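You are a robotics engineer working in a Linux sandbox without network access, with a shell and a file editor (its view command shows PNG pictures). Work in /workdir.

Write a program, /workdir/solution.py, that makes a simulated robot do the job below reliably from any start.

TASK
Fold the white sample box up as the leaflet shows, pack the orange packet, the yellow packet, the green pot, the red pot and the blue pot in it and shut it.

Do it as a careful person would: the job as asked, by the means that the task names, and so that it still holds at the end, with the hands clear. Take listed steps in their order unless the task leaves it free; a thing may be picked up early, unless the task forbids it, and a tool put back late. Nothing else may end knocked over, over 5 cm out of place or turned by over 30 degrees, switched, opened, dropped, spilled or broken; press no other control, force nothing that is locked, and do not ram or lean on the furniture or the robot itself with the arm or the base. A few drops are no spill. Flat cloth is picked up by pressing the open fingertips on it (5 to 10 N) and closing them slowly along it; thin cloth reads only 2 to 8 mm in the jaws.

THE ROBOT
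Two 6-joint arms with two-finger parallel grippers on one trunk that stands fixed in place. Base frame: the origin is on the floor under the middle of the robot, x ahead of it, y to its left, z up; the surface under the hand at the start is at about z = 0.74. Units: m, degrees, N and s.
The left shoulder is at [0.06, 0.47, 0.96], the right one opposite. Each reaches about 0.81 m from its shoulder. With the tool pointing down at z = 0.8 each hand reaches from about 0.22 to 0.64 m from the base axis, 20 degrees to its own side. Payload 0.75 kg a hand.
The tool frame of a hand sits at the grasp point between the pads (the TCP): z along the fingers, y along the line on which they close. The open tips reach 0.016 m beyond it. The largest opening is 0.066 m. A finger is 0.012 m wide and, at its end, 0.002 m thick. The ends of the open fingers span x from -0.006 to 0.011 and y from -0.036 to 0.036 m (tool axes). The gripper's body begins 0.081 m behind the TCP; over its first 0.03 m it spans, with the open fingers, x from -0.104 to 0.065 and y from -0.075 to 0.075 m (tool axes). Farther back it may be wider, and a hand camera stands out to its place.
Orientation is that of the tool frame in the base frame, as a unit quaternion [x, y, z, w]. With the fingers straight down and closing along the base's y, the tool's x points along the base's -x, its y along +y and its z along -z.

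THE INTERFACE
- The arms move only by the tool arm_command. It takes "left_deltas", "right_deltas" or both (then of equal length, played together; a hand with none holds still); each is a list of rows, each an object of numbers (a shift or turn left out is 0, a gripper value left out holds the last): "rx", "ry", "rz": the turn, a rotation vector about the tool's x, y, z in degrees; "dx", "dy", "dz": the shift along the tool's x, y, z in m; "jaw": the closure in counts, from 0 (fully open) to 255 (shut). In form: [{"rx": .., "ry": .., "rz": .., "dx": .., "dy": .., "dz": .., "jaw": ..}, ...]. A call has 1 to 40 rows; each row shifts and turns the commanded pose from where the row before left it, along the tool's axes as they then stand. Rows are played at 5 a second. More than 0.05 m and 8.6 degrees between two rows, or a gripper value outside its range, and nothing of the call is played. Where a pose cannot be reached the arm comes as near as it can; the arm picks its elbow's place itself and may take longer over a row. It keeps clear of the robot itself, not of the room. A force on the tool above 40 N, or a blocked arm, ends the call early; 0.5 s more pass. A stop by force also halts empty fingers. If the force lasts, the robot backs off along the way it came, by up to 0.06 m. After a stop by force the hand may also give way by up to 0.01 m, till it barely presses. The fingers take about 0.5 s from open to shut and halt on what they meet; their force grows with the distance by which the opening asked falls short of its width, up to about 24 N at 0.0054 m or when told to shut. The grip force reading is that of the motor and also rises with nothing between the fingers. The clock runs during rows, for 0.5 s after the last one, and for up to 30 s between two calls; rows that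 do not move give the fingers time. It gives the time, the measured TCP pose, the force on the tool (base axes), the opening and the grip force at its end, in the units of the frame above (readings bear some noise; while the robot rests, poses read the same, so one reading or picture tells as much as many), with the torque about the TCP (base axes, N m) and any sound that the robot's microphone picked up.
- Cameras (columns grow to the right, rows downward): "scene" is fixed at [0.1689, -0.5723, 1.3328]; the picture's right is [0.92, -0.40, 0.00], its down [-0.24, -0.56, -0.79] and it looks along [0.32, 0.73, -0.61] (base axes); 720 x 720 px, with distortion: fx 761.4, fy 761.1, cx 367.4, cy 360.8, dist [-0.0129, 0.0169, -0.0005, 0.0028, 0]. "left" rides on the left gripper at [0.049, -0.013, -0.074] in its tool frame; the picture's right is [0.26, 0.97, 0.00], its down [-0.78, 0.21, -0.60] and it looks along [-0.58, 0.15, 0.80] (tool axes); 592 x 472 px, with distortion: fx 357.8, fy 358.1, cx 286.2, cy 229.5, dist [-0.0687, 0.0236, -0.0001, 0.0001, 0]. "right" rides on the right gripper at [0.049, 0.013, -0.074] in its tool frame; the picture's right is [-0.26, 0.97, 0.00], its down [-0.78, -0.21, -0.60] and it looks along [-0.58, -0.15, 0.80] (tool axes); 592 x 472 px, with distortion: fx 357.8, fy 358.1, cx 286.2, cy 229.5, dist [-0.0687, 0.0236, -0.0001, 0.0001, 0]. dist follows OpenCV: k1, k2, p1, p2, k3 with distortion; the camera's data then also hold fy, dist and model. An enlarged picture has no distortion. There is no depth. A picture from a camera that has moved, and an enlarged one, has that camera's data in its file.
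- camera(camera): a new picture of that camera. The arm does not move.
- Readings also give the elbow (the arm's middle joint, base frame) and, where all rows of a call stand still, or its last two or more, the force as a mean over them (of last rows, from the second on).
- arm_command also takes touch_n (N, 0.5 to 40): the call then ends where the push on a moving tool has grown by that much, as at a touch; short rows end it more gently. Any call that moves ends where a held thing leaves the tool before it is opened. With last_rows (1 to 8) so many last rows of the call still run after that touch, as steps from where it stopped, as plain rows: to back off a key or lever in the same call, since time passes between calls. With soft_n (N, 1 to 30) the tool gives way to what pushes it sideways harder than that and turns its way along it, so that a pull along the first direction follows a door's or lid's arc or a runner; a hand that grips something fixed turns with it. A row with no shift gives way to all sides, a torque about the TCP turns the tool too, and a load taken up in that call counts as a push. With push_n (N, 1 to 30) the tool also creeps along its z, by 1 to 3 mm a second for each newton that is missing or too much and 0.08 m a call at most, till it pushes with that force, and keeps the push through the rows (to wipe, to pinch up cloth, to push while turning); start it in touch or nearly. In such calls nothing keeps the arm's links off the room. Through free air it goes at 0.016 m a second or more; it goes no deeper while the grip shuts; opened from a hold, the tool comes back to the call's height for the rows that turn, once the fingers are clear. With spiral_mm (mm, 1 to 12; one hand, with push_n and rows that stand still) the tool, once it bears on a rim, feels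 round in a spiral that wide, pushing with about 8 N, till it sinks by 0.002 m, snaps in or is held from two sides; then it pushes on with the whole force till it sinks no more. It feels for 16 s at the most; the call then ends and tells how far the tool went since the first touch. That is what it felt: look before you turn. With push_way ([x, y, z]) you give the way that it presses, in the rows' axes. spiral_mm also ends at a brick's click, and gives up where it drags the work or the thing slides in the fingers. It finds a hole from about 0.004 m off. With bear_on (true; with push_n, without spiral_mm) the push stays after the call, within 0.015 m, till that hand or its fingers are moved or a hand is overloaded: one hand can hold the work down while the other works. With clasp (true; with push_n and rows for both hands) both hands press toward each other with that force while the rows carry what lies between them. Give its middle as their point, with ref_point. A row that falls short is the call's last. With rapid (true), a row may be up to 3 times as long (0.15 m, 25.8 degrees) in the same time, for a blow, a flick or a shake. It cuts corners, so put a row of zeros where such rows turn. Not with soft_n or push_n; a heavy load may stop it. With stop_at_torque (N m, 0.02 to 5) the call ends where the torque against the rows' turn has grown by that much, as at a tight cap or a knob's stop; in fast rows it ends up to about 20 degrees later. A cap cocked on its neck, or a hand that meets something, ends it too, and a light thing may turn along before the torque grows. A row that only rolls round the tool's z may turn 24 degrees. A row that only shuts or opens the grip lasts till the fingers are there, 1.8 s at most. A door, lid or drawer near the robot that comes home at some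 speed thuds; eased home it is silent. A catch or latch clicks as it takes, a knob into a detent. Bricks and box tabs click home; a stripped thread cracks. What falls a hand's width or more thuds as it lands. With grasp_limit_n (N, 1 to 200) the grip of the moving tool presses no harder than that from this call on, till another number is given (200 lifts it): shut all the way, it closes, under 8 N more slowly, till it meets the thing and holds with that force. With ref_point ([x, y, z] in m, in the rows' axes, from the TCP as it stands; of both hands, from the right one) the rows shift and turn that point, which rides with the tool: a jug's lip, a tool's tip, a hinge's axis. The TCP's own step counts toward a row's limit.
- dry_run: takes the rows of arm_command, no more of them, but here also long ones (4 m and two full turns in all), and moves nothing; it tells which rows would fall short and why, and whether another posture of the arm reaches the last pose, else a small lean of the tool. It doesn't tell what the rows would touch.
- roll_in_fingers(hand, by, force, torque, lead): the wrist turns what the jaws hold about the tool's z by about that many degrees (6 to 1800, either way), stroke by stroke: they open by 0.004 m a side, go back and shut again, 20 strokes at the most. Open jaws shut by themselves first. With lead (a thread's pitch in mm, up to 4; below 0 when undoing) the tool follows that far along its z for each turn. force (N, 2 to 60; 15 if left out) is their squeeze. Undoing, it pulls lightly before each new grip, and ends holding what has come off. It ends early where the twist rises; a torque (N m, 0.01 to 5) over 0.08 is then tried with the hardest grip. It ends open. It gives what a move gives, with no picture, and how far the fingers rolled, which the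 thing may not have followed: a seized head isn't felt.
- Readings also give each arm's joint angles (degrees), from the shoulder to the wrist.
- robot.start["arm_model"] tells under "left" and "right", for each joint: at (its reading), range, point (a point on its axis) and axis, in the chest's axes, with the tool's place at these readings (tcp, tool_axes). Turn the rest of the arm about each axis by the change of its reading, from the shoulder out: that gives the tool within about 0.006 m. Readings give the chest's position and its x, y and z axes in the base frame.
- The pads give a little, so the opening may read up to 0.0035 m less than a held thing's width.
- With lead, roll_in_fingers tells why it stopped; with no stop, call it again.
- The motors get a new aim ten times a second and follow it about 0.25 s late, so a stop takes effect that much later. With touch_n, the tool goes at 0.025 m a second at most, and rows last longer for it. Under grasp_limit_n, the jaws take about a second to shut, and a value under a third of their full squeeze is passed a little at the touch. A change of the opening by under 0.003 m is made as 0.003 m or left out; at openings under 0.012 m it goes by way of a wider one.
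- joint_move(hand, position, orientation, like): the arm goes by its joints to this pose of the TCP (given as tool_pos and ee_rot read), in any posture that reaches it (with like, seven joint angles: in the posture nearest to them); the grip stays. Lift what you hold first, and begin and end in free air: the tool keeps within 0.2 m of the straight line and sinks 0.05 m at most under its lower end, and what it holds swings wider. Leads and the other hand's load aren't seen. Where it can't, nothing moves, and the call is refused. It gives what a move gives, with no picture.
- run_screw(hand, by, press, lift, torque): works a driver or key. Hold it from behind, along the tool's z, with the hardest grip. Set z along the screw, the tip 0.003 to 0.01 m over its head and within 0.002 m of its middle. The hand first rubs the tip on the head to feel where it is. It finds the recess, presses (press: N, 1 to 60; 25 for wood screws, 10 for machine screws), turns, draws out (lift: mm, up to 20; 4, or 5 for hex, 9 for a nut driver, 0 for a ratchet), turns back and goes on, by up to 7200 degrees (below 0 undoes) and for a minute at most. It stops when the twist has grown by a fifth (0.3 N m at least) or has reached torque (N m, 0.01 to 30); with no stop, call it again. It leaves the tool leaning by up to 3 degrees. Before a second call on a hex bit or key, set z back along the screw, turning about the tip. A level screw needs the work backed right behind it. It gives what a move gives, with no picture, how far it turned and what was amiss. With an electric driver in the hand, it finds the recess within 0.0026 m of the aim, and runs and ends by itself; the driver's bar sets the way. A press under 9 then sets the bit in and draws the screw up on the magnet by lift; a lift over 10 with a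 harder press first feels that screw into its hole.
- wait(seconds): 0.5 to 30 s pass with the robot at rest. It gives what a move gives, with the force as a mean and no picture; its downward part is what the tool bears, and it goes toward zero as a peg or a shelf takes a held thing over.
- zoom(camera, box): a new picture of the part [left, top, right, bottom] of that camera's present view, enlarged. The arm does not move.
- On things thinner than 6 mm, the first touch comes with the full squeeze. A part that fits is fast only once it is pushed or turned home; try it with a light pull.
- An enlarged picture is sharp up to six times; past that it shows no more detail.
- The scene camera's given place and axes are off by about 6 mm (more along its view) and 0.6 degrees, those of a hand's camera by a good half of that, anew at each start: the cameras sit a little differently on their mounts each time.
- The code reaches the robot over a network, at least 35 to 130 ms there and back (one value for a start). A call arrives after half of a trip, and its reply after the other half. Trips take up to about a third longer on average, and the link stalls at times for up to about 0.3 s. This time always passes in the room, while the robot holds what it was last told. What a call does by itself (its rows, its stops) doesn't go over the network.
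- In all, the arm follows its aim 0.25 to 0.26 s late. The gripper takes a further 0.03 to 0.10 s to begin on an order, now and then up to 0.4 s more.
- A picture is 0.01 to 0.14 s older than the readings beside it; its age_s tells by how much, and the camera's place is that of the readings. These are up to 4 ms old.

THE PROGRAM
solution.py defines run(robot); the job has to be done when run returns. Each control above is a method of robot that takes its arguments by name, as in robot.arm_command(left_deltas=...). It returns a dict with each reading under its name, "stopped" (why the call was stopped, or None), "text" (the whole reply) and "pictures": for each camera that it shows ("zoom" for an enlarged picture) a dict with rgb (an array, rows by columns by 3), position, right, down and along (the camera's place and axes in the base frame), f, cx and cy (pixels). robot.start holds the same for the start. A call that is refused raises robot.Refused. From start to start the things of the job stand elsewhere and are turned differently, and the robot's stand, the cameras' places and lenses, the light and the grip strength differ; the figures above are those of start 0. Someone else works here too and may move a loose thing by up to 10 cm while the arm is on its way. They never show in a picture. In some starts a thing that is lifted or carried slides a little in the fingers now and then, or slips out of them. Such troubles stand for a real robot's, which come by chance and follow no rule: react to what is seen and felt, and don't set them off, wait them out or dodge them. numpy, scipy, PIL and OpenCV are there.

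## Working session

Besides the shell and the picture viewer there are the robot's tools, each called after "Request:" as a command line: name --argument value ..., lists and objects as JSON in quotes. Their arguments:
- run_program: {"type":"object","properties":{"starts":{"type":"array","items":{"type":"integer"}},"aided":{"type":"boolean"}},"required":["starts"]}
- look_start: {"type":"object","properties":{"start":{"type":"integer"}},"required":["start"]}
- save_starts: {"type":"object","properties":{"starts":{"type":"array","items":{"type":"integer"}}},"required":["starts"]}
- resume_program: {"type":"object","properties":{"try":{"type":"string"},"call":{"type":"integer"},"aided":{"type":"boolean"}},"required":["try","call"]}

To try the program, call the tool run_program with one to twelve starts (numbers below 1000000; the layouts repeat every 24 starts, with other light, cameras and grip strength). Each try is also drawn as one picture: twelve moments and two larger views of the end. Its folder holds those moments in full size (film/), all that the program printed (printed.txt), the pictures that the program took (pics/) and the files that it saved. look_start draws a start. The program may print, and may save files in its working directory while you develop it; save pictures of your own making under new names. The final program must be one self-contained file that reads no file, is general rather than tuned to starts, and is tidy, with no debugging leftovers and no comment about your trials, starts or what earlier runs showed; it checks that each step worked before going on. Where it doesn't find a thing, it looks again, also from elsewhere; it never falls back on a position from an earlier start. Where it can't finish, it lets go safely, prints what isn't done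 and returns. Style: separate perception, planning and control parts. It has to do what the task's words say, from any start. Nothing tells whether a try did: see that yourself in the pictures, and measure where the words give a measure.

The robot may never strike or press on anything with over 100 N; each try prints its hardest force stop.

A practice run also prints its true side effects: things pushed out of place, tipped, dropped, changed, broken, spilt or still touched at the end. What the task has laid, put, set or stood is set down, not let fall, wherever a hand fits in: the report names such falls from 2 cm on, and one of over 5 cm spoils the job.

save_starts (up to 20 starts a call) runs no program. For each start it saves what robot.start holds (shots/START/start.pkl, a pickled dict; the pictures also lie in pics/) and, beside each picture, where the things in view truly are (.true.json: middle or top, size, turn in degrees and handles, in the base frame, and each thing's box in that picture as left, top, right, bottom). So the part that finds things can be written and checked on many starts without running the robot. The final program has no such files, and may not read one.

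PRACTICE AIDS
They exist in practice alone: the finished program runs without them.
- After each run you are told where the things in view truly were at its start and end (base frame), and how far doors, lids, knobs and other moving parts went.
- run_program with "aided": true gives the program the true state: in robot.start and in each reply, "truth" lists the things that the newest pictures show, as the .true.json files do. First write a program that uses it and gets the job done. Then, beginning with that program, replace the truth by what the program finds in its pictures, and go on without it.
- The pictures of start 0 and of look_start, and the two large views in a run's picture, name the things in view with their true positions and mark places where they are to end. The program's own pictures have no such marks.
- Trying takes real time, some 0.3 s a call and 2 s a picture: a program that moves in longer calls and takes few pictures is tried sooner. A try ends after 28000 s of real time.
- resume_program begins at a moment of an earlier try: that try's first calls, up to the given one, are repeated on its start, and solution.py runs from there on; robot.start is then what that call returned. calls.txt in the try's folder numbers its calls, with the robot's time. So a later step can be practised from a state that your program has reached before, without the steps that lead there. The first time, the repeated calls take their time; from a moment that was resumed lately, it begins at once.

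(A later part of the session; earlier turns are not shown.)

```bash
cd /workdir/p; cat 10_geom.py 20_box.py 25_items.py
```

```text
import itertools
import re

import cv2
import numpy as np
from scipy.optimize import least_squares
from scipy.spatial.transform import Rotation

# =====================================================================================
# Geometry: lengths in mm, angles in degrees, poses as 4 x 4 matrices in the base frame
# =====================================================================================

HANDS = ("left", "right")
X, Y, Z = np.eye(3)
TABLE = 740.0


def unit(v):
    v = np.asarray(v, float)
    return v / np.linalg.norm(v)


def sin(deg):
    return np.sin(np.radians(deg))


def cos(deg):
    return np.cos(np.radians(deg))


def bearing(v):
    return np.degrees(np.arctan2(v[1], v[0]))


def wrap(deg):
    return (deg + 180) % 360 - 180


def spin(vector):
    """Rotation matrix of a rotation vector."""
    return cv2.Rodrigues(np.radians(np.asarray(vector, float)))[0]


def spin_of(R):
    """Rotation vector of a rotation matrix."""
    return Rotation.from_matrix(R).as_rotvec(degrees=True)


def turn(axis, deg):
    return spin(unit(axis) * deg)


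def pose(p=(0, 0, 0), R=None):
    T = np.eye(4)
    T[:3, 3] = p
    if R is not None:
        T[:3, :3] = R
    return T


def inv(T):
    return pose(-T[:3, :3].T @ T[:3, 3], T[:3, :3].T)


def apply(T, points):
    return np.asarray(points, float) @ T[:3, :3].T + T[:3, 3]


def about(point, axis, deg):
    R = turn(axis, deg)
    return pose(np.asarray(point) - R @ np.asarray(point), R)


def twist(six):
    return pose(six[:3], spin(six[3:6]))


def twist_of(T):
    return np.r_[T[:3, 3], spin_of(T[:3, :3])]


def blend(A, B, share):
    rotation = spin(share * spin_of(A[:3, :3].T @ B[:3, :3]))
    return pose(A[:3, 3] * (1 - share) + B[:3, 3] * share, A[:3, :3] @ rotation)


def on_table(place):
    """Pose of a place (x, y, yaw) on the table top."""
    return pose([place[0], place[1], TABLE], turn(Z, place[2]))


def pointing_down(yaw=0.0, lean=0.0, toward=0.0):
    """Tool axes: fingers down and closing along y, turned by yaw, tips leaning to a bearing."""
    return turn([sin(toward), -cos(toward), 0], lean) @ turn(Z, yaw) @ np.diag([-1.0, 1.0, -1.0])


# ------------------------------------------------------------------------------ the arms

SHOULDER = {"left": np.array([60.0, 470.0, 960.0]), "right": np.array([60.0, -470.0, 960.0])}
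UPPER_ARM = np.array([60.0, 0.0, 300.0])
FOREARM, WRIST_TO_TOOL = 300.0, 200.0
JOINT_RANGE = np.array([[-170, 170], [-100, 69], [4, 176], [-170, 170], [-100, 122], [-170, 170]], float)
LINK_TO_TOOL = np.array([[0, 0, 1.0], [0, 1, 0], [-1, 0, 0]])
OPEN = 66.0


def forward(hand, q):
    R = turn(Z, q[0]) @ turn(Y, q[1])
    p = SHOULDER[hand] + R @ UPPER_ARM
    R = R @ turn(Y, q[2] - 90)
    p = p + R[:, 0] * FOREARM
    R = R @ turn(X, q[3]) @ turn(Y, q[4]) @ turn(X, q[5])
    return pose(p + R[:, 0] * WRIST_TO_TOOL, R @ LINK_TO_TOOL)


def wrist_offset(hand, T):
    return T[:3, 3] - WRIST_TO_TOOL * T[:3, 2] - SHOULDER[hand]


def inverse(hand, T):
    """Joint angles with the elbow up; the arm is stretched out for a pose beyond its reach."""
    w = wrist_offset(hand, T)
    upper, span = np.linalg.norm(UPPER_ARM), np.linalg.norm(w)
    at_shoulder = np.degrees(np.arccos(np.clip((upper**2 + span**2 - FOREARM**2) / (2 * upper * span), -1, 1)))
    at_wrist = np.degrees(np.arccos(np.clip((FOREARM**2 + span**2 - upper**2) / (2 * FOREARM * span), -1, 1)))
    rise = bearing([np.hypot(w[0], w[1]), w[2]])
    shoulder, pitch = bearing(UPPER_ARM[::2]) - rise - at_shoulder, at_wrist - rise
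    M = (turn(Z, bearing(w)) @ turn(Y, pitch)).T @ T[:3, :3] @ LINK_TO_TOOL.T
    wrist = [bearing([-M[2, 0], M[1, 0]]), np.degrees(np.arccos(np.clip(M[0, 0], -1, 1))), bearing([M[0, 2], M[0, 1]])]
    return np.array([bearing(w), shoulder, pitch + 90 - shoulder, *wrist])


def jacobian(hand, q):
    """Tool shift (mm) for each radian of the six joints."""
    origin = forward(hand, q)[:3, 3]
    return np.column_stack([forward(hand, q + 1e-3 * e)[:3, 3] - origin for e in np.eye(6)]) / np.radians(1e-3)


def fingertip(side=0, width=0.0):
    """Tool coordinates of the inner edge of a fingertip (side +1 or -1), or of the point between both."""
    return np.array([4.0, side * width / 2, 16.0])


def tool_at(point, R, offset=fingertip()):
    """The tool pose with axes R that has its point offset at the given point."""
    return pose(np.asarray(point, float) - R @ offset, R)

# ------------------------------------------------------------------------------- the box
# Box axes: u across (to the far side), v toward the front wall, origin under the floor's middle.

CARD = 3.0


class Panel:
    """A convex panel of the flat blank, hinged on its parent at a point; outward leads to its free edge."""

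    def __init__(self, parent, hinge, outward, depth, outline):
        self.parent, self.depth = parent, depth
        self.outward = np.array([*outward, 0.0])
        self.hinge = np.array([*hinge, CARD / 2])
        self.corners = np.array([(u, v, 0.0) for u, v in outline])
        self.sides = np.roll(self.corners, -1, 0) - self.corners
        self.normals = np.array([unit(np.cross(side, Z)) for side in self.sides])

    def distance(self, points):
        """About how far points lie outside the outline; below 0 inside."""
        return (points @ self.normals.T - (self.corners * self.normals).sum(1)).max(-1)

    def rim(self, step=4.0):
        """Points round the outline, each with its outward normal."""
        return np.array([(corner + share * side, normal)
                         for corner, side, normal in zip(self.corners, self.sides, self.normals)
                         for length in [np.linalg.norm(side)] if length > 6
                         for share in np.linspace(2, length - 2, int(length / step)) / length])


def make_panels():
    """The blank, with every outline counter-clockwise."""

    def mirrored(outline):
        return [(-u, v) for u, v in reversed(outline)]

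    panels = {name: Panel(parent, (0, v), (0, np.sign(v)), depth, half + mirrored(half)) for name, parent, v, depth, half in (
        ("floor", None, 0, 0, [(101.5, -81.5), (101.5, 81.5)]),
        ("front wall", "floor", 81.5, 48.1, [(103, 81.5), (102.8, 129.6)]),
        ("wall top", "front wall", 129.6, 53.8, [(99.3, 129.6), (99.1, 136.4)]),
        ("inner wall", "wall top", 136.4, 47, [(99.1, 136.4), (96.3, 183.4)]),
        ("back wall", "floor", -81.5, 48, [(101.9, -129.5), (101.9, -81.5)]),
        ("lid", "back wall", -129.5, 153, [(97.8, -282.5), (97.8, -129.5)]),
        ("flap", "lid", -282.5, 40.1, [(80.9, -322.6), (92.9, -282.5)]),
    )}
    wing = [(97.2, -276.9), (137.4, -260.8), (137.4, -180.1), (129.2, -163.7), (121.1, -151.4), (113.1, -142.7),
            (105.2, -137.6), (97.2, -135.8)]
    for name, m in (("far", 1), ("near", -1)):
        for part, parent, hinge, outward, depth, outline in (
            ("side", "floor", (101.5, 0), (1, 0), 48.5, [(101.5, -80), (150, -80), (150, 80), (101.5, 80)]),
            ("front ear", name + " side", (126.5, 78.2), (0, 1), 60.8, [(105, 78.2), (148.1, 78.2), (148.2, 118.6), (138, 139), (105, 139)]),
            ("back ear", name + " side", (126.5, -78.2), (0, -1), 55.8, [(105, -134), (138, -134), (148.2, -113.6), (148.1, -78.2), (105, -78.2)]),
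            ("wing", "lid", (97.2, -220), (1, 0), 40.2, wing),
            ("tab", "inner wall", (56, 183.4), (0, 1), 3, [(38.5, 183.4), (74, 183.4), (72, 186.4), (40.5, 186.4)]),
        ):
            panels[f"{name} {part}"] = Panel(parent, (m * hinge[0], hinge[1]), (m * outward[0], outward[1]), depth,
                                             outline if m > 0 else mirrored(outline))
    return panels


PANELS = make_panels()
CREASES = [name for name in PANELS if name != "floor" and not name.endswith("tab")]
FRONT, BACK = CHAINS = ("front wall", "wall top", "inner wall"), ("back wall", "lid")
LOCKED = {name: 89.5 for name in CREASES if name in FRONT or name.endswith(("side", "front ear"))}


def lineage(name):
    """A panel and those by which it hangs on the floor."""
    return [name] + lineage(PANELS[name].parent) if name else []


class Box:
    """Where the box stands (x, y, yaw) and how far each crease is folded; the angles of vague creases aren't relied on."""

    def __init__(self, place, angles=None, vague=()):
        self.place, self.vague = np.array(place, float), set(vague)
        self.angles = dict.fromkeys(CREASES, 0.0) | (angles or {})
        self.frames = {"floor": on_table(self.place)}

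    def changed(self, angles=None, place=None):
        return Box(self.place if place is None else place, self.angles | (angles or {}), self.vague - set(angles or ()))

    def frame(self, name="floor"):
        """Takes flat-blank coordinates on that panel to the base frame."""
        if name not in self.frames:
            panel = PANELS[name]
            axis = [panel.outward[1], -panel.outward[0], 0]
            self.frames[name] = self.frame(panel.parent) @ about(panel.hinge, axis, self.angles.get(name, 0.0))
        return self.frames[name]

    def crease(self, name):
        """Frame on the underside of a panel's crease, fixed to its parent: x outward, y along, z up."""
        panel = PANELS[name]
        axes = np.column_stack([panel.outward, np.cross(Z, panel.outward), Z])
        return self.frame(panel.parent) @ pose(panel.hinge * [1, 1, 0], axes)

    def resting(self, point):
        """The point below or above this one where a thing rests: on the table, the floor or the lid."""
        for name in ("floor", "back wall", "lid"):
            local = apply(inv(self.frame(name)), point)
            if self.frame(name)[2, 2] > 0.9 and PANELS[name].distance(local) < 0:
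                return apply(self.frame(name), [*local[:2], CARD])
        return np.array([*point[:2], TABLE])

    def distance(self, points, names=PANELS):
        """About how far points are from these panels."""
        local = {name: apply(inv(self.frame(name)), points) for name in names}
        return np.min([np.hypot(np.maximum(PANELS[name].distance(p), 0), p[:, 2] - CARD / 2) for name, p in local.items()], axis=0) - CARD / 2

    def depths(self, eye, points):
        """For each panel, where the rays from the eye meet it (1 is at the points; inf if they miss)."""
        depths = []
        for name, panel in PANELS.items():
            back = inv(self.frame(name))
            start = apply(back, eye)
            way = apply(back, points) - start
            depth = (CARD / 2 - start[2]) / (way[:, 2] + 1e-9)
            depths.append(np.where((depth > 0) & (panel.distance(start + depth[:, None] * way) < 0.3), depth, np.inf))
        return np.array(depths)


# ----------------------------------------------------------------------------- the goods

HUES = {"orange packet": (14, 39), "yellow packet": (41, 66), "green pot": (115, 175), "red pot": (-20, 13), "blue pot": (207, 240)}
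ITEM_HEIGHT, POT_WIDTH, POT_LID, PACKET = 21.0, 48.0, 8.0, np.array([55.0, 36.0])


class Item:
    """A pot or a packet, with the middle of its base at a point."""

    def __init__(self, name, point, yaw=0.0):
        self.name, self.point, self.yaw = name, np.array(point, float), yaw
        self.round = name.endswith("pot")
        self.frame = pose(self.point, turn(Z, yaw))

    def outline(self):
        if self.round:
            flat = POT_WIDTH / 2 * np.array([(cos(a), sin(a)) for a in range(0, 360, 10)])
        else:
            flat = PACKET / 2 * [(x, y) for x in np.linspace(-1, 1, 5) for y in np.linspace(-1, 1, 5) if 1 in (abs(x), abs(y))]
        return apply(self.frame, np.c_[flat, np.zeros(len(flat))])

    def coloured_corners(self):
        return np.concatenate([self.outline() + z * Z for z in (ITEM_HEIGHT - POT_LID if self.round else 0, ITEM_HEIGHT)])

    def distance(self, points):
        """About how far points are from it."""
        local = apply(inv(self.frame), points)
        aside = np.linalg.norm(local[:, :2], axis=1) - POT_WIDTH / 2 if self.round else (np.abs(local[:, :2]) - PACKET / 2).max(1)
        return np.maximum(aside, local[:, 2] - ITEM_HEIGHT)
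```

```bash
cd /workdir/p; cat 30_see.py
```

```text
# =====================================================================================
# Perception
# =====================================================================================

def camera_pose(shot):
    """The pose that a picture gives for its camera: x right, y down, z along the view."""
    u, _, vt = np.linalg.svd(np.column_stack([shot["right"], shot["down"], shot["along"]]))
    return pose(1000 * np.array(shot["position"]), u @ vt)


def sample(image, pixels):
    flat = np.clip(pixels, -10, 2000).reshape(-1, 2).astype(np.float32)
    rows = np.pad(flat, ((0, -len(flat) % 1000 or 1000), (0, 0))).reshape(-1, 1000, 2)
    return cv2.remap(image, rows, None, cv2.INTER_LINEAR).ravel()[:len(flat)].reshape(pixels.shape[:-1])


def disc(radius):
    return cv2.getStructuringElement(cv2.MORPH_ELLIPSE, (2 * int(radius) + 1,) * 2)


class View:
    """A picture with its camera's pose, balanced so that lit card is white."""

    def __init__(self, shot, where):
        self.shot, self.pose = shot, where
        self.lens = np.array([[shot["f"], 0, shot["cx"]], [0, shot.get("fy", shot["f"]), shot["cy"]], [0, 0, 1.0]])
        self.distortion = np.array(shot.get("dist", np.zeros(5)), float)
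        rgb = cv2.GaussianBlur(shot["rgb"].astype(np.float32), (0, 0), 0.7)
        pale = rgb[rgb.min(2) > 0.7 * rgb.max(2)]
        pale = pale if len(pale) else rgb.reshape(-1, 3)
        self.rgb = rgb / np.median(pale[pale.sum(1) >= np.percentile(pale.sum(1), 75)], axis=0)
        low, high = self.rgb.min(2), self.rgb.max(2) + 1e-3
        self.card = (low - 0.55 * high) / 0.45
        self.white = np.clip((low / high - 0.62) / 0.2, 0, 1)
        robot = cv2.morphologyEx(((high < 0.36) & (low > 0.68 * high) | (high < 0.2)).astype(np.uint8), cv2.MORPH_OPEN, disc(3))
        self.clear = 1 - cv2.dilate(robot, disc(4)).astype(np.float32)

    def project(self, points, where=None):
        local = apply(inv(self.pose if where is None else where), points)
        x, y = (local[..., k] / np.maximum(local[..., 2], 1.0) for k in (0, 1))
        k1, k2, p1, p2, k3 = self.distortion
        r2 = np.minimum(x * x + y * y, 2)
        radial = 1 + r2 * (k1 + r2 * (k2 + r2 * k3))
        x, y = x * radial + 2 * p1 * x * y + p2 * (r2 + 2 * x * x), y * radial + p1 * (r2 + 2 * y * y) + 2 * p2 * x * y
        return np.stack([x, y], -1) * self.lens.diagonal()[:2] + self.lens[:2, 2]

    def ground(self, pixels, height):
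        """The points at this height that the pixels show."""
        flat = cv2.undistortPoints(np.array(pixels, float).reshape(-1, 1, 2), self.lens, self.distortion)[:, 0]
        rays = np.c_[flat, np.ones(len(flat))] @ self.pose[:3, :3].T
        return self.pose[:3, 3] + rays * (height - self.pose[2, 3]) / np.minimum(rays[:, 2:], -1e-3)


# ------------------------------------------------------------------------ finding the box

def make_rims():
    """Rim points of all panels, their normals, their panels' numbers, and which lie on a cut edge."""
    rims = [panel.rim() for panel in PANELS.values()]
    points, normals = np.concatenate(rims).transpose(1, 0, 2)
    cut = np.all([panel.distance(points + normals) > 0 for panel in PANELS.values()], axis=0)
    return points, normals, np.repeat(np.arange(len(rims)), [len(rim) for rim in rims]), cut


RIM_POINTS, RIM_NORMALS, RIM_PANEL, RIM_CUT = make_rims()


class Edges:
    """Points where, seen from the eye, white card should border on the table or on a brown cut."""

    def __init__(self, box, eye):
        sight = np.array([apply(inv(box.frame(name)), eye) for name in PANELS])[RIM_PANEL] - RIM_POINTS - CARD / 2 * Z
        sight /= np.linalg.norm(sight, axis=1, keepdims=True)
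        face = np.outer(np.sign(sight[:, 2]), Z)
        cut = RIM_CUT * (sight * RIM_NORMALS).sum(1)
        along = np.cross(Z, RIM_NORMALS)
        sideways = np.cross(sight, along)
        sideways *= np.sign((sideways * (RIM_NORMALS - face * (cut > 0)[:, None])).sum(1, keepdims=True))
        sideways /= np.linalg.norm(sideways, axis=1, keepdims=True) + 1e-9
        near = [RIM_POINTS + CARD / 2 * (Z + face) + 0.5 * RIM_NORMALS * ~RIM_CUT[:, None], sideways, along]
        behind = [RIM_POINTS + CARD / 2 * (Z - face), -sideways, along]
        band = cut > 0.35
        self.local = np.concatenate([near, np.array(behind)[:, band]], axis=1)
        self.panel = np.r_[RIM_PANEL, RIM_PANEL[band]]
        points, sideways, _ = self.on(box)
        own = np.arange(len(PANELS))[:, None] == self.panel
        inside, *outside = (box.depths(eye, points + shift * sideways) for shift in (-1.5, 2, 4.5))
        white = np.isfinite(inside).any(0) & (np.where(own, np.inf, inside).min(0) > 0.995)
        outside = np.where(own, np.inf, outside).min((0, 1))
        on_table = np.isinf(outside) & (np.arange(len(points)) < len(band))
        known = np.array([box.vague.isdisjoint(lineage(name)) for name in PANELS])[self.panel]
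        keep = known & white & (on_table | np.r_[band, band[band]] & (outside > 0.995))
        self.local, self.panel, self.on_table = self.local[:, keep], self.panel[keep], on_table[keep]

    def on(self, box):
        """The points, the ways out of the white and the ways along the edges, in the base frame."""
        frames = np.array([box.frame(name) for name in PANELS])[self.panel]
        points, sideways, along = np.einsum("nij,knj->kni", frames[:, :3, :3], self.local)
        return points + frames[:, :3, 3], sideways, along

    def shown(self, view, box, where=None):
        """The pixels of the points, and the picture's directions across the edges, out of the white."""
        points, sideways, along = self.on(box)
        pixels = view.project(points, where)
        ways = (view.project(points + along, where) - pixels)[:, ::-1] * [1, -1]
        ways *= np.sign(((view.project(points + sideways, where) - pixels) * ways).sum(1, keepdims=True))
        return pixels, ways / (np.linalg.norm(ways, axis=1, keepdims=True) + 1e-9)


def nearest_edges(view, pixels, ways, reach):
    """Where the white really ends, within reach of each pixel: which are found, which could be, and the offsets."""
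    steps = np.arange(-reach - 2, reach + 2.01, 0.5)
    lines = pixels[:, None] + steps[:, None] * ways[:, None]
    level = sum(sample(view.card, lines + k * ways[:, None, ::-1] * [1, -1]) for k in (-1.5, 0, 1.5)) / 3
    clear = sample(view.clear, lines) > 0.99
    drop, usable = level[:, :-4] - level[:, 4:], clear[:, :-4] & clear[:, 4:] & (level[:, :-4] > 0.2)
    peak = np.zeros_like(usable)
    peak[:, 1:-1] = (drop[:, 1:-1] >= np.maximum(drop[:, 2:], drop[:, :-2])) & usable[:, 2:] & usable[:, :-2]
    merit = peak * np.minimum(drop / (np.abs(level[:, :-4]) + 0.15), 0.5) * (1 - 0.5 * np.abs(steps[2:-2]) / (reach + 1))
    k, i = np.clip(merit.argmax(1), 1, merit.shape[1] - 2), np.arange(len(pixels))
    fine = 0.25 * (drop[i, k + 1] - drop[i, k - 1]) / (2 * drop[i, k] - drop[i, k + 1] - drop[i, k - 1] + 1e-6)
    return merit[i, k] > 0.12, clear[:, len(steps) // 2], steps[2:-2][k] + np.clip(fine, -0.5, 0.5)


def best_place(views, box, reach, swing, step):
    """The box shifted by up to reach and turned by up to swing to where its outline suits the views best."""
    shifts = np.arange(-reach, reach + 0.1, step)
    shifts = np.array([(x, y, 0) for x in shifts for y in shifts if np.hypot(x, y) <= reach + step / 2])
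    yaws = np.linspace(-swing, swing, 2 * round(2 * swing / step) + 1)
    scores = np.zeros((len(yaws), len(shifts)))
    for view in views:
        edges = Edges(box, view.pose[:3, 3])
        some = np.flatnonzero(edges.on_table)[::3]
        slack = max(2, round(0.7 * step * view.lens[0, 0] / np.linalg.norm(view.pose[:3, 3] - box.frame()[:3, 3])))
        shrunk = cv2.erode(view.white, disc(slack))
        for k, yaw in enumerate(yaws):
            turned = box.changed(place=box.place + [0, 0, yaw])
            ways = edges.shown(view, turned)[1][some]
            pixels = view.project(edges.on(turned)[0][some] + shifts[:, None])
            inside, outside = pixels - (slack + 1) * ways, pixels + slack * ways
            contrast = np.maximum(sample(view.white, inside) - sample(shrunk, outside), 0)
            scores[k] += ((contrast - 0.45) * sample(view.clear, inside) * sample(view.clear, outside)).sum(1)
    k, n = np.unravel_index((scores - 3 * (shifts**2).sum(1) / reach**2).argmax(), scores.shape)
    return box.changed(place=box.place + shifts[n] + [0, 0, yaws[k]])


def evidence(views, box, reach=2.5):
    """How strongly the edges in the views speak for this state of the box."""
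    total = 0.0
    for view in views:
        edges = Edges(box, view.pose[:3, 3])
        pixels, ways = edges.shown(view, box)
        found, visible, offsets = nearest_edges(view, pixels, ways, reach)
        goes_on = np.min([sample(view.white, pixels + (offsets + k)[:, None] * ways) for k in (3, 7)], axis=0) * edges.on_table
        merit = np.where(edges.on_table, 1 - 1.3 * goes_on, 0.6) - 0.5 * (offsets / reach)**2
        total += np.where(found, merit, -np.where(edges.on_table, 1.0, 0.5))[visible].sum()
    return total


def best_angles(views, box, spans):
    """The box with these creases at the angles, within their spans, that suit the views best; and those left in doubt."""
    chains, doubtful = {}, set()
    for name in spans:
        chains.setdefault(next((c for c in CHAINS if name in c), name), []).append(name)
    for names in chains.values():
        step = 2.5 * len(names)
        options = np.array(list(itertools.product(*(np.arange(spans[name][0], spans[name][1] + 0.1, step) for name in names))))
        scores = np.array([evidence(views, box.changed(dict(zip(names, angles))), step) for angles in options])
        best = options[scores.argmax()]
        apart = np.abs(np.cumsum(options - best, axis=1)).max(1)
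        if np.any(scores > scores.max() - np.clip(apart - 8 - step, 0, 10)):
            doubtful.update(names)
        box = box.changed(dict(zip(names, best)))
    return box, doubtful


class Fit:
    """The box and the cameras' poses, moved onto the edges in the views as far as the doubt in each allows."""

    def __init__(self, views, box, place_doubt, camera_doubt, angle_doubts, reaches):
        doubts = np.r_[np.tile(np.repeat(camera_doubt, 3), len(views)), place_doubt, list(angle_doubts.values())]

        def state(x):
            cameras, place, changes = np.split(x * doubts, [6 * len(views), 6 * len(views) + 3])
            angles = {name: box.angles[name] + change for name, change in zip(angle_doubts, changes)}
            return box.changed(angles, box.place + place), [v.pose @ twist(c) for v, c in zip(views, cameras.reshape(-1, 6))]

        def misses(x):
            moved, poses = state(x)
            projected = np.concatenate([v.project(e.on(moved)[0], where) for v, e, where in zip(views, edges, poses)])
            return ((projected - pixels) * ways).sum(1) - offsets

        x = np.zeros(len(doubts))
        for reach in reaches:
            moved, poses = state(x)
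            edges = [Edges(moved, where[:3, 3]) for where in poses]
            shown = [e.shown(v, moved, where) for v, e, where in zip(views, edges, poses)]
            pixels, ways = map(np.concatenate, zip(*shown))
            found, visible, offsets = map(np.concatenate, zip(*(nearest_edges(v, *s, reach) for v, s in zip(views, shown))))
            miss = -offsets
            J = np.column_stack([(misses(x + 1e-3 * e) - miss) / 1e-3 for e in np.eye(len(x))])
            for _ in range(4):
                weights = found / (1 + (miss / max(0.6, reach / 4))**2) / 3
                information = J.T @ (weights[:, None] * J) + np.eye(len(x))
                step = -np.linalg.solve(information, J.T @ (weights * miss) + x)
                x, miss = x + step, miss + J @ step
        self.box, self.poses = state(x)
        self.covariance = np.linalg.inv(information) * np.outer(doubts, doubts)
        self.spread = dict(zip(angle_doubts, np.sqrt(self.covariance.diagonal()[6 * len(views) + 3:])))
        self.panel, self.visible = np.concatenate([e.panel for e in edges]), visible
        self.good = found & (np.abs(miss) < 1.5)
        self.on_table = np.concatenate([e.on_table for e in edges])
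        self.debug = pixels

    def share(self, among):
        return (self.good & among).sum() / max(1, (self.visible & among).sum())

    def shows_box(self):
        return self.good.sum() >= 60 and self.share(self.on_table) > 0.68

    def shows(self, crease):
        """Whether the angle of that crease rests on enough edges."""
        among = np.isin(self.panel, [k for k, name in enumerate(PANELS) if crease in lineage(name)])
        return (self.good & among).sum() >= 12 and self.share(among) > 0.5 and self.spread[crease] < 3.5


def track(views, box, spans, reach=24, swing=6, step=4):
    """Follows the box into new views from the hands; spans tells which creases may have changed, and how far.

    Gives the fit and the creases among those that the views leave in doubt.
    """
    box = best_place(views, Box(box.place, box.angles, spans), reach, swing, step)
    box = Fit(views, box, (6, 6, 2), (0.7, 0.15), {}, (2 * step, 6, 3)).box
    box, doubtful = best_angles(views, box, spans)
    doubts = {name: 1.5 for name in CREASES if abs(box.angles[name]) > 4 or PANELS[name].parent in spans} | dict.fromkeys(spans, 5)
    fit = Fit(views, box, (4, 4, 1.5), (0.7, 0.15), doubts, (5, 3, 2))
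    return fit, doubtful | {name for name in spans if not fit.shows(name)}
```

```bash
cd /workdir/p; cat 35_see2.py 50_ctl.py
```

```text
# ---------------------------------------------------------------------- finding the goods

FAN = np.array([(cos(a), sin(a)) for a in range(0, 360, 15)])


def coloured(view, name, least):
    """The mask of all that has the item's colour and is at least so vivid."""
    hue, vividness, light = cv2.split(cv2.cvtColor(view.rgb, cv2.COLOR_RGB2HSV))
    low, high = HUES[name]
    return (((hue - low) % 360 < high - low) & (vividness > least) & (light > 0.2)).astype(np.uint8)


def coloured_patches(view, name):
    """The outline of each patch in the item's colour, taken at several degrees of vividness."""
    for least in (0.3, 0.42, 0.53, 0.6):
        mask = cv2.morphologyEx(coloured(view, name, least), cv2.MORPH_CLOSE, disc(1))
        for contour in cv2.findContours(mask, cv2.RETR_EXTERNAL, cv2.CHAIN_APPROX_NONE)[0]:
            if len(contour) > 50:
                yield contour[:, 0].astype(float)


def still_there(view, item):
    """Whether the rim of the item's top shows where it should, as far as the fingers leave it in sight."""
    pixels = view.project(item.point + 0.9 * (item.outline() - item.point) + ITEM_HEIGHT * Z)
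    slack = 3.5 * view.lens[0, 0] / np.linalg.norm(view.pose[:3, 3] - item.point)
    in_sight = sample(view.clear, pixels) > 0.99
    shown = sample(cv2.dilate(coloured(view, item.name, 0.5), disc(slack)).astype(np.float32), pixels) > 0.5
    print('   still', in_sight.mean().round(2), shown[in_sight].mean().round(2))  #dev
    return in_sight.mean() > 0.2 and shown[in_sight].mean() > 0.8


def fit_item(view, name, patch, box):
    """The item whose coloured part covers this patch best, and the mismatch in mm."""
    middle = view.ground([patch.mean(0)], TABLE + ITEM_HEIGHT - 5)[0]
    base = box.resting(middle)[2]
    scale = np.linalg.norm(middle - view.pose[:3, 3]) / view.lens[0, 0]
    extents = (patch @ FAN.T).max(0) + 0.5
    if not 35 < (extents + np.roll(extents, len(FAN) // 2)).max() * scale < 100:
        return None, np.inf

    def misses(x):
        return ((view.project(Item(name, [x[0], x[1], base], x[2]).coloured_corners()) @ FAN.T).max(0) - extents) * scale

    yaws = [0] if name.endswith("pot") else range(0, 180, 15)
    x = min(([*middle[:2], yaw] for yaw in yaws), key=lambda x: misses(x).std())
    best = least_squares(misses, x, max_nfev=12)
    return Item(name, [*best.x[:2], base], best.x[2]), np.sqrt(np.mean(best.fun**2))


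def find_item(view, name, box):
    """The item, if the view shows it whole within the arms' reach."""
    fits = [fit_item(view, name, patch, box) for patch in coloured_patches(view, name)]
    fits = [(item, miss) for item, miss in fits if miss < 1.8 and min(np.linalg.norm(item.point - s) for s in SHOULDER.values()) < 820]
    return min(fits, key=lambda fit: fit[1])[0] if fits else None


def well_seen(view, item):
    """Whether the item is seen from near and steeply enough for its place to be trusted."""
    sight = view.pose[:3, 3] - item.point
    return np.linalg.norm(sight) < 450 and unit(sight)[2] > 0.5


# ------------------------------------------------------------------- calibrating the arms

ERROR_DOUBTS = np.r_[0.5, 0.5, 0.5, 2, 2, 2, [3] * 3, [0.35] * 3, [3] * 3]


def true_pose(hand, joints, errors):
    """Where the tool truly is. The errors are joint offsets, a twist of the camera's mount and a shift of the shoulder."""
    return pose(errors[12:]) @ forward(hand, joints + errors[:6])


def true_camera(hand, joints, mount, errors):
    return true_pose(hand, joints, errors) @ mount @ twist(errors[6:12])


class Sighting:
    """The pose of a hand's camera relative to the box, beside what the robot read at that moment."""

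    def __init__(self, hand, joints, mount, view, box):
        self.hand, self.joints, self.mount = hand, joints, mount
        self.fit = Fit([view], box, [0.01] * 3, (50, 10), {}, (24, 16, 10, 6, 3, 2))
        self.relative = inv(self.fit.box.frame()) @ self.fit.poses[0]
        self.weights = np.linalg.inv(np.linalg.cholesky(self.fit.covariance[:6, :6] / 10 + np.diag([0.3] * 3 + [0.06] * 3)**2))

    def misses(self, place, errors):
        return self.weights @ twist_of(inv(on_table(place) @ self.relative) @ true_camera(self.hand, self.joints, self.mount, errors))


def calibrate(sightings, place):
    """The errors of both arms and the box's place that explain the sightings, and how badly they still fit."""

    def state(x):
        return dict(zip(HANDS, x[3:].reshape(2, -1) * ERROR_DOUBTS)), place + x[:3] * [100, 100, 20]

    def misses(x):
        errors, moved = state(x)
        return np.concatenate([x] + [s.misses(moved, errors[s.hand]) for s in sightings])

    best = least_squares(misses, np.zeros(3 + 2 * len(ERROR_DOUBTS)))
    return *state(best.x), np.sqrt(np.mean(best.fun**2))


# =====================================================================================
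# Control
# =====================================================================================

JOINT_FRICTION = np.array([0.08, 0.62, 0.42, 0.12, 0.15, 0.10])  # lag of each joint, degrees
JOINT_SAG = np.array([0.0, -0.45, -0.2, 0.1, 0.1, -0.1])
JOINT_STIFFNESS = np.array([62, 250, 180, 45, 70, 15]) * 1000.0  # N mm / rad
ROW_TIME, ROWS_PER_CALL, FULL_GRIP = 0.2, 40, 200
GENTLY = 55.0  # mm/s; at this speed a stop on force comes in good time


class Setback(Exception):
    """A step did not go as planned."""


class To:
    """A waypoint of one hand: pose, finger opening and push (a number pushes down); what is left out stays."""

    def __init__(self, pose=None, width=None, push=None, rows=1):
        self.pose, self.width, self.rows = pose, width, rows
        self.push = -push * Z if np.isscalar(push) else push


def pause(seconds):
    return To(rows=max(1, round(seconds / ROW_TIME)))


class Servo:
    """One arm's errors of reading and of following, and the rows that make up for them."""

    def __init__(self, hand, reply):
        self.hand = hand
        self.errors = np.zeros(15)  # joint offsets, camera mount twist, base shift
        self.trim, self.nudge, self.drag = JOINT_SAG.copy(), np.zeros(6), np.zeros(6)
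        self.push, self.mount = np.zeros(3), np.eye(4)
        self.read(reply)
        self.width = self.opening
        self.goal, self.goal_joints = self.pose, self.joints
        self.sent = self.target = self.reading

    def read(self, reply):
        rotation = Rotation.from_quat(reply[self.hand + "_ee_rot"]).as_matrix()
        self.reading = pose(1000 * np.array(reply[self.hand + "_tool_pos"]), rotation)
        self.joints = inverse(self.hand, self.reading)
        self.opening = 1000 * reply[self.hand + "_grip_width"]
        self.grip = reply[self.hand + "_grasp_force"]
        self.force = np.array(reply[self.hand + "_contact_force"])

    @property
    def pose(self):
        return true_pose(self.hand, self.joints, self.errors)

    def order(self, goal):
        """The pose to command, so that the tool truly comes to the goal and pushes as asked."""
        q = inverse(self.hand, pose(-self.errors[12:]) @ goal) - self.errors[:6]
        step = wrap(q - self.goal_joints)
        self.nudge *= np.exp(-np.abs(step[:3]).max() / 3)
        self.drag = np.clip(self.drag + step / 0.12, -1, 1)
        self.goal, self.goal_joints = goal, q
        bend = np.degrees(self.push @ jacobian(self.hand, q) / JOINT_STIFFNESS) if self.push.any() else np.zeros(6)
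        self.drag = np.where(np.abs(bend) > 1.5 * JOINT_FRICTION, np.sign(bend), self.drag)
        return forward(self.hand, q + self.trim + self.nudge + JOINT_FRICTION * self.drag + bend)

    def aim(self, goal, width, push, moved):
        """The order and the jaw value of the next row."""
        if moved:
            self.push = push
            self.target = self.order(goal)
        if width is None:
            return self.target, {}
        self.width = width
        return self.target, {"jaw": int(round(np.clip(255 * (1 - width / OPEN), 0, 255)))}

    def row(self, target, jaw):
        step = twist_of(inv(self.sent) @ target)
        if np.abs(step).max() < 1e-3:
            return jaw or {"dx": 0.0}
        step *= min(1.0, 49 / (np.linalg.norm(step[:3]) + 1e-9), 8.5 / (np.linalg.norm(step[3:]) + 1e-9))
        self.sent = self.sent @ twist(step)
        return dict(zip(("dx", "dy", "dz", "rx", "ry", "rz"), map(float, step / [1000, 1000, 1000, 1, 1, 1]))) | jaw

    def correct(self):
        """Takes the remaining position error into the next orders."""
        error = np.zeros(6)
        reach = jacobian(self.hand, self.goal_joints)[:, :3]
        error[:3] = np.degrees(np.linalg.solve(reach.T @ reach + 400 * np.eye(3), reach.T @ self.miss()))
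        error = np.clip(error, -1.5, 1.5)
        self.trim += 0.4 * error
        self.nudge = 0.4 * error + 0.6 * self.nudge
        self.drag = np.clip(self.drag + error / 0.25, -1, 1)

    def bearing_down(self, reading):
        """The push with which a hand that stands on something comes to this upward force reading."""
        return self.push - np.clip(reading - self.force[2], -12, 10) * Z

    def miss(self):
        return self.goal[:3, 3] - self.pose[:3, 3]

    def restart(self):
        """After a call that ended early, the robot goes on from where the tool stands."""
        self.push, self.goal_joints = np.zeros(3), self.joints
        self.sent = self.target = self.order(self.pose)


class Arm(Servo):
    """The moves of one arm, while the other holds still."""

    def __init__(self, hand, body):
        super().__init__(hand, body.reply)
        self.body = body

    def move(self, *way, **options):
        self.body.move(**{self.hand: way}, **options)

    def travel(self, goal, width=OPEN):
        """Goes straight through free air, turning the wrist the way round that its joints allow."""
        start = self.goal
        q0, q1 = inverse(self.hand, start), inverse(self.hand, goal)
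        count = int(np.ceil(max(np.abs(q1 - q0).max() / 45, 1)))
        way = [within_reach(self.hand, pose(blend(start, goal, share)[:3, 3], forward(self.hand, q0 + share * (q1 - q0))[:3, :3]))
               for share in np.arange(1, count) / count]
        self.move(*way, To(goal, width), speed=220, swing=42, grip=None if width is None else FULL_GRIP, carrying=width is None)

    def come_down(self, goal, width, height=80):
        """Travels to above a pose in free air, comes down to it and settles there."""
        self.travel(within_reach(self.hand, raised(goal, height)), width)
        self.move(goal, To(), speed=GENTLY)
        self.settle()

    def leave(self, *way, **options):
        """Follows a way out into free air, and there gives its order anew as an absolute pose."""
        self.move(*way, **options)
        self.body.call("joint_move", hand=self.hand, position=(self.target[:3, 3] / 1000).tolist(),
                       orientation=Rotation.from_matrix(self.target[:3, :3]).as_quat().tolist())
        self.sent = self.target

    def lift_off(self, height=90):
        self.leave(To(push=0, rows=2), within_reach(self.hand, raised(self.goal, height)))

    def settle(self, tolerance=1.5, tries=4, **options):
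        """Works a hand that hangs free onto its goal against sag and friction."""
        for _ in range(tries):
            if np.linalg.norm(self.miss()) < tolerance:
                break
            self.correct()
            self.move(self.goal, To(), **options)

    def insist(self, limit, directions=np.eye(3), tolerance=1.0, tries=2):
        """Pushes harder, up to a limit, till a hand that meets resistance is at its goal in these directions."""
        for _ in range(tries):
            miss = directions @ self.miss()
            if np.linalg.norm(miss) < tolerance:
                break
            J = directions @ jacobian(self.hand, self.goal_joints)
            push = self.push + np.linalg.solve(J / JOINT_STIFFNESS @ J.T, miss) @ directions
            self.move(To(push=push * min(1.0, limit / np.linalg.norm(push)), rows=2), To())

    def bear_down(self, reading, tries=1):
        """Changes the downward push of a hand that stands on something till the force reads as asked."""
        for _ in range(tries):
            if abs(self.force[2] - reading) > 3:
                self.move(To(push=self.bearing_down(reading), rows=2), To())

    def touch_down(self, goal, reading):
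        """Lowers the hand from just above a surface, and pushes on it."""
        self.move(raised(goal, 1), To(), speed=25)
        self.bear_down(reading, 4)

    def pin(self, goal, width, reading=27):
        """Holds the box down with the fingertips, till lift_off."""
        self.come_down(raised(goal, 12), width, 105)
        self.touch_down(goal, reading)

    def view(self):
        shot = self.body.call("camera", camera=self.hand)["pictures"][self.hand]
        self.mount = inv(self.reading) @ camera_pose(shot)
        return View(shot, true_camera(self.hand, self.joints, self.mount, self.errors))

    def view_from(self, goal):
        self.travel(goal)
        return self.view()


class Body:
    """Plays waypoints on both arms."""

    def __init__(self, robot):
        self.robot, self.reply = robot, robot.start
        self.arms = {hand: Arm(hand, self) for hand in HANDS}
        self.clicks = 0
        self.calls = 0  #dev

    def __getitem__(self, hand):
        return self.arms[hand]

    def call(self, name, **arguments):
        self.calls += 1  #dev
        try:
            self.reply = getattr(self.robot, name)(**arguments)
        except self.robot.Refused as refusal:
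            self.give_up(str(refusal))
        self.clicks += self.reply["text"].count("click")
        debug_reply(self, name)  #dev
        for arm in self.arms.values():
            if arm.hand + "_tool_pos" in self.reply:
                arm.read(self.reply)
        return self.reply

    def give_up(self, reason):
        for arm in self.arms.values():
            arm.restart()
        raise Setback(reason)

    def move(self, speed=150.0, swing=35.0, grip=None, carrying=False, **ways):
        """Each hand follows its list of waypoints; the n-th ones of both are reached together."""
        ways = {hand: [w if isinstance(w, To) else To(w) for w in way] for hand, way in ways.items()}
        rows = {hand: [] for hand in ways}
        for points in itertools.zip_longest(*ways.values(), fillvalue=To()):
            count = max(self.rows_for(self[hand], to, speed, swing) for hand, to in zip(ways, points))
            for hand, to in zip(ways, points):
                rows[hand] += self.rows_to(self[hand], to, count)
        if any(jaw for r in rows.values() for _, jaw in r):  # the arm follows a row later than the fingers do
            rows = {hand: list(zip([t for t, _ in r] + [r[-1][0]], [{}] + [jaw for _, jaw in r])) for hand, r in rows.items()}
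        self.play(rows, carrying, {} if grip is None else {"grasp_limit_n": grip})

    def play(self, rows, carrying, options):
        """Sends the rows. When the robot drops its orders at a lost hold, they are taken up again."""
        while any(rows.values()):
            before = {hand: self[hand].force for hand in HANDS}
            part = {hand + "_deltas": [self[hand].row(*row) for row in r[:ROWS_PER_CALL]] for hand, r in rows.items()}
            reply = self.call("arm_command", **part, **options)
            stop = reply["stopped"] or ""
            lost = "left the tool" in stop and not carrying
            short = any(float(m) > 0.008 or float(deg) > 3 for m, deg in re.findall(r"short by ([\d.]+) m and ([\d.]+)", reply["text"]))
            if (stop and not lost) or short:
                self.give_up(stop or "a pose was out of reach")
            played = int(re.search(r"\d+", stop).group()) if lost else ROWS_PER_CALL
            slack = any(np.linalg.norm(self[hand].force - before[hand]) > 12 for hand in HANDS if hand not in rows)
            rows = {hand: r[played:] for hand, r in rows.items()}
            if lost or slack:
                count = max(2, *map(len, rows.values()))
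                for hand, arm in self.arms.items():
                    arm.sent = arm.reading
                    rows[hand] = (rows.get(hand, []) + [(arm.target, {})] * count)[:count]

    @staticmethod
    def rows_for(arm, to, speed, swing):
        if to.pose is None:
            return to.rows
        step = twist_of(inv(arm.goal) @ to.pose)
        seconds = max(np.linalg.norm(step[:3]) / speed, np.linalg.norm(step[3:]) / swing)
        return max(to.rows, int(np.ceil(seconds / ROW_TIME - 1e-6)))

    @staticmethod
    def rows_to(arm, to, count):
        start, width, push = arm.goal, arm.width, arm.push
        moved = to.pose is not None or to.push is not None
        rows = []
        for share in np.arange(1, count + 1) / count:
            rows.append(arm.aim(start if to.pose is None else blend(start, to.pose, share),
                                None if to.width is None else width + share * (to.width - width),
                                push if to.push is None else push + share * (to.push - push), moved))
        return rows

    def wait(self, seconds):
        self.call("wait", seconds=seconds)
```

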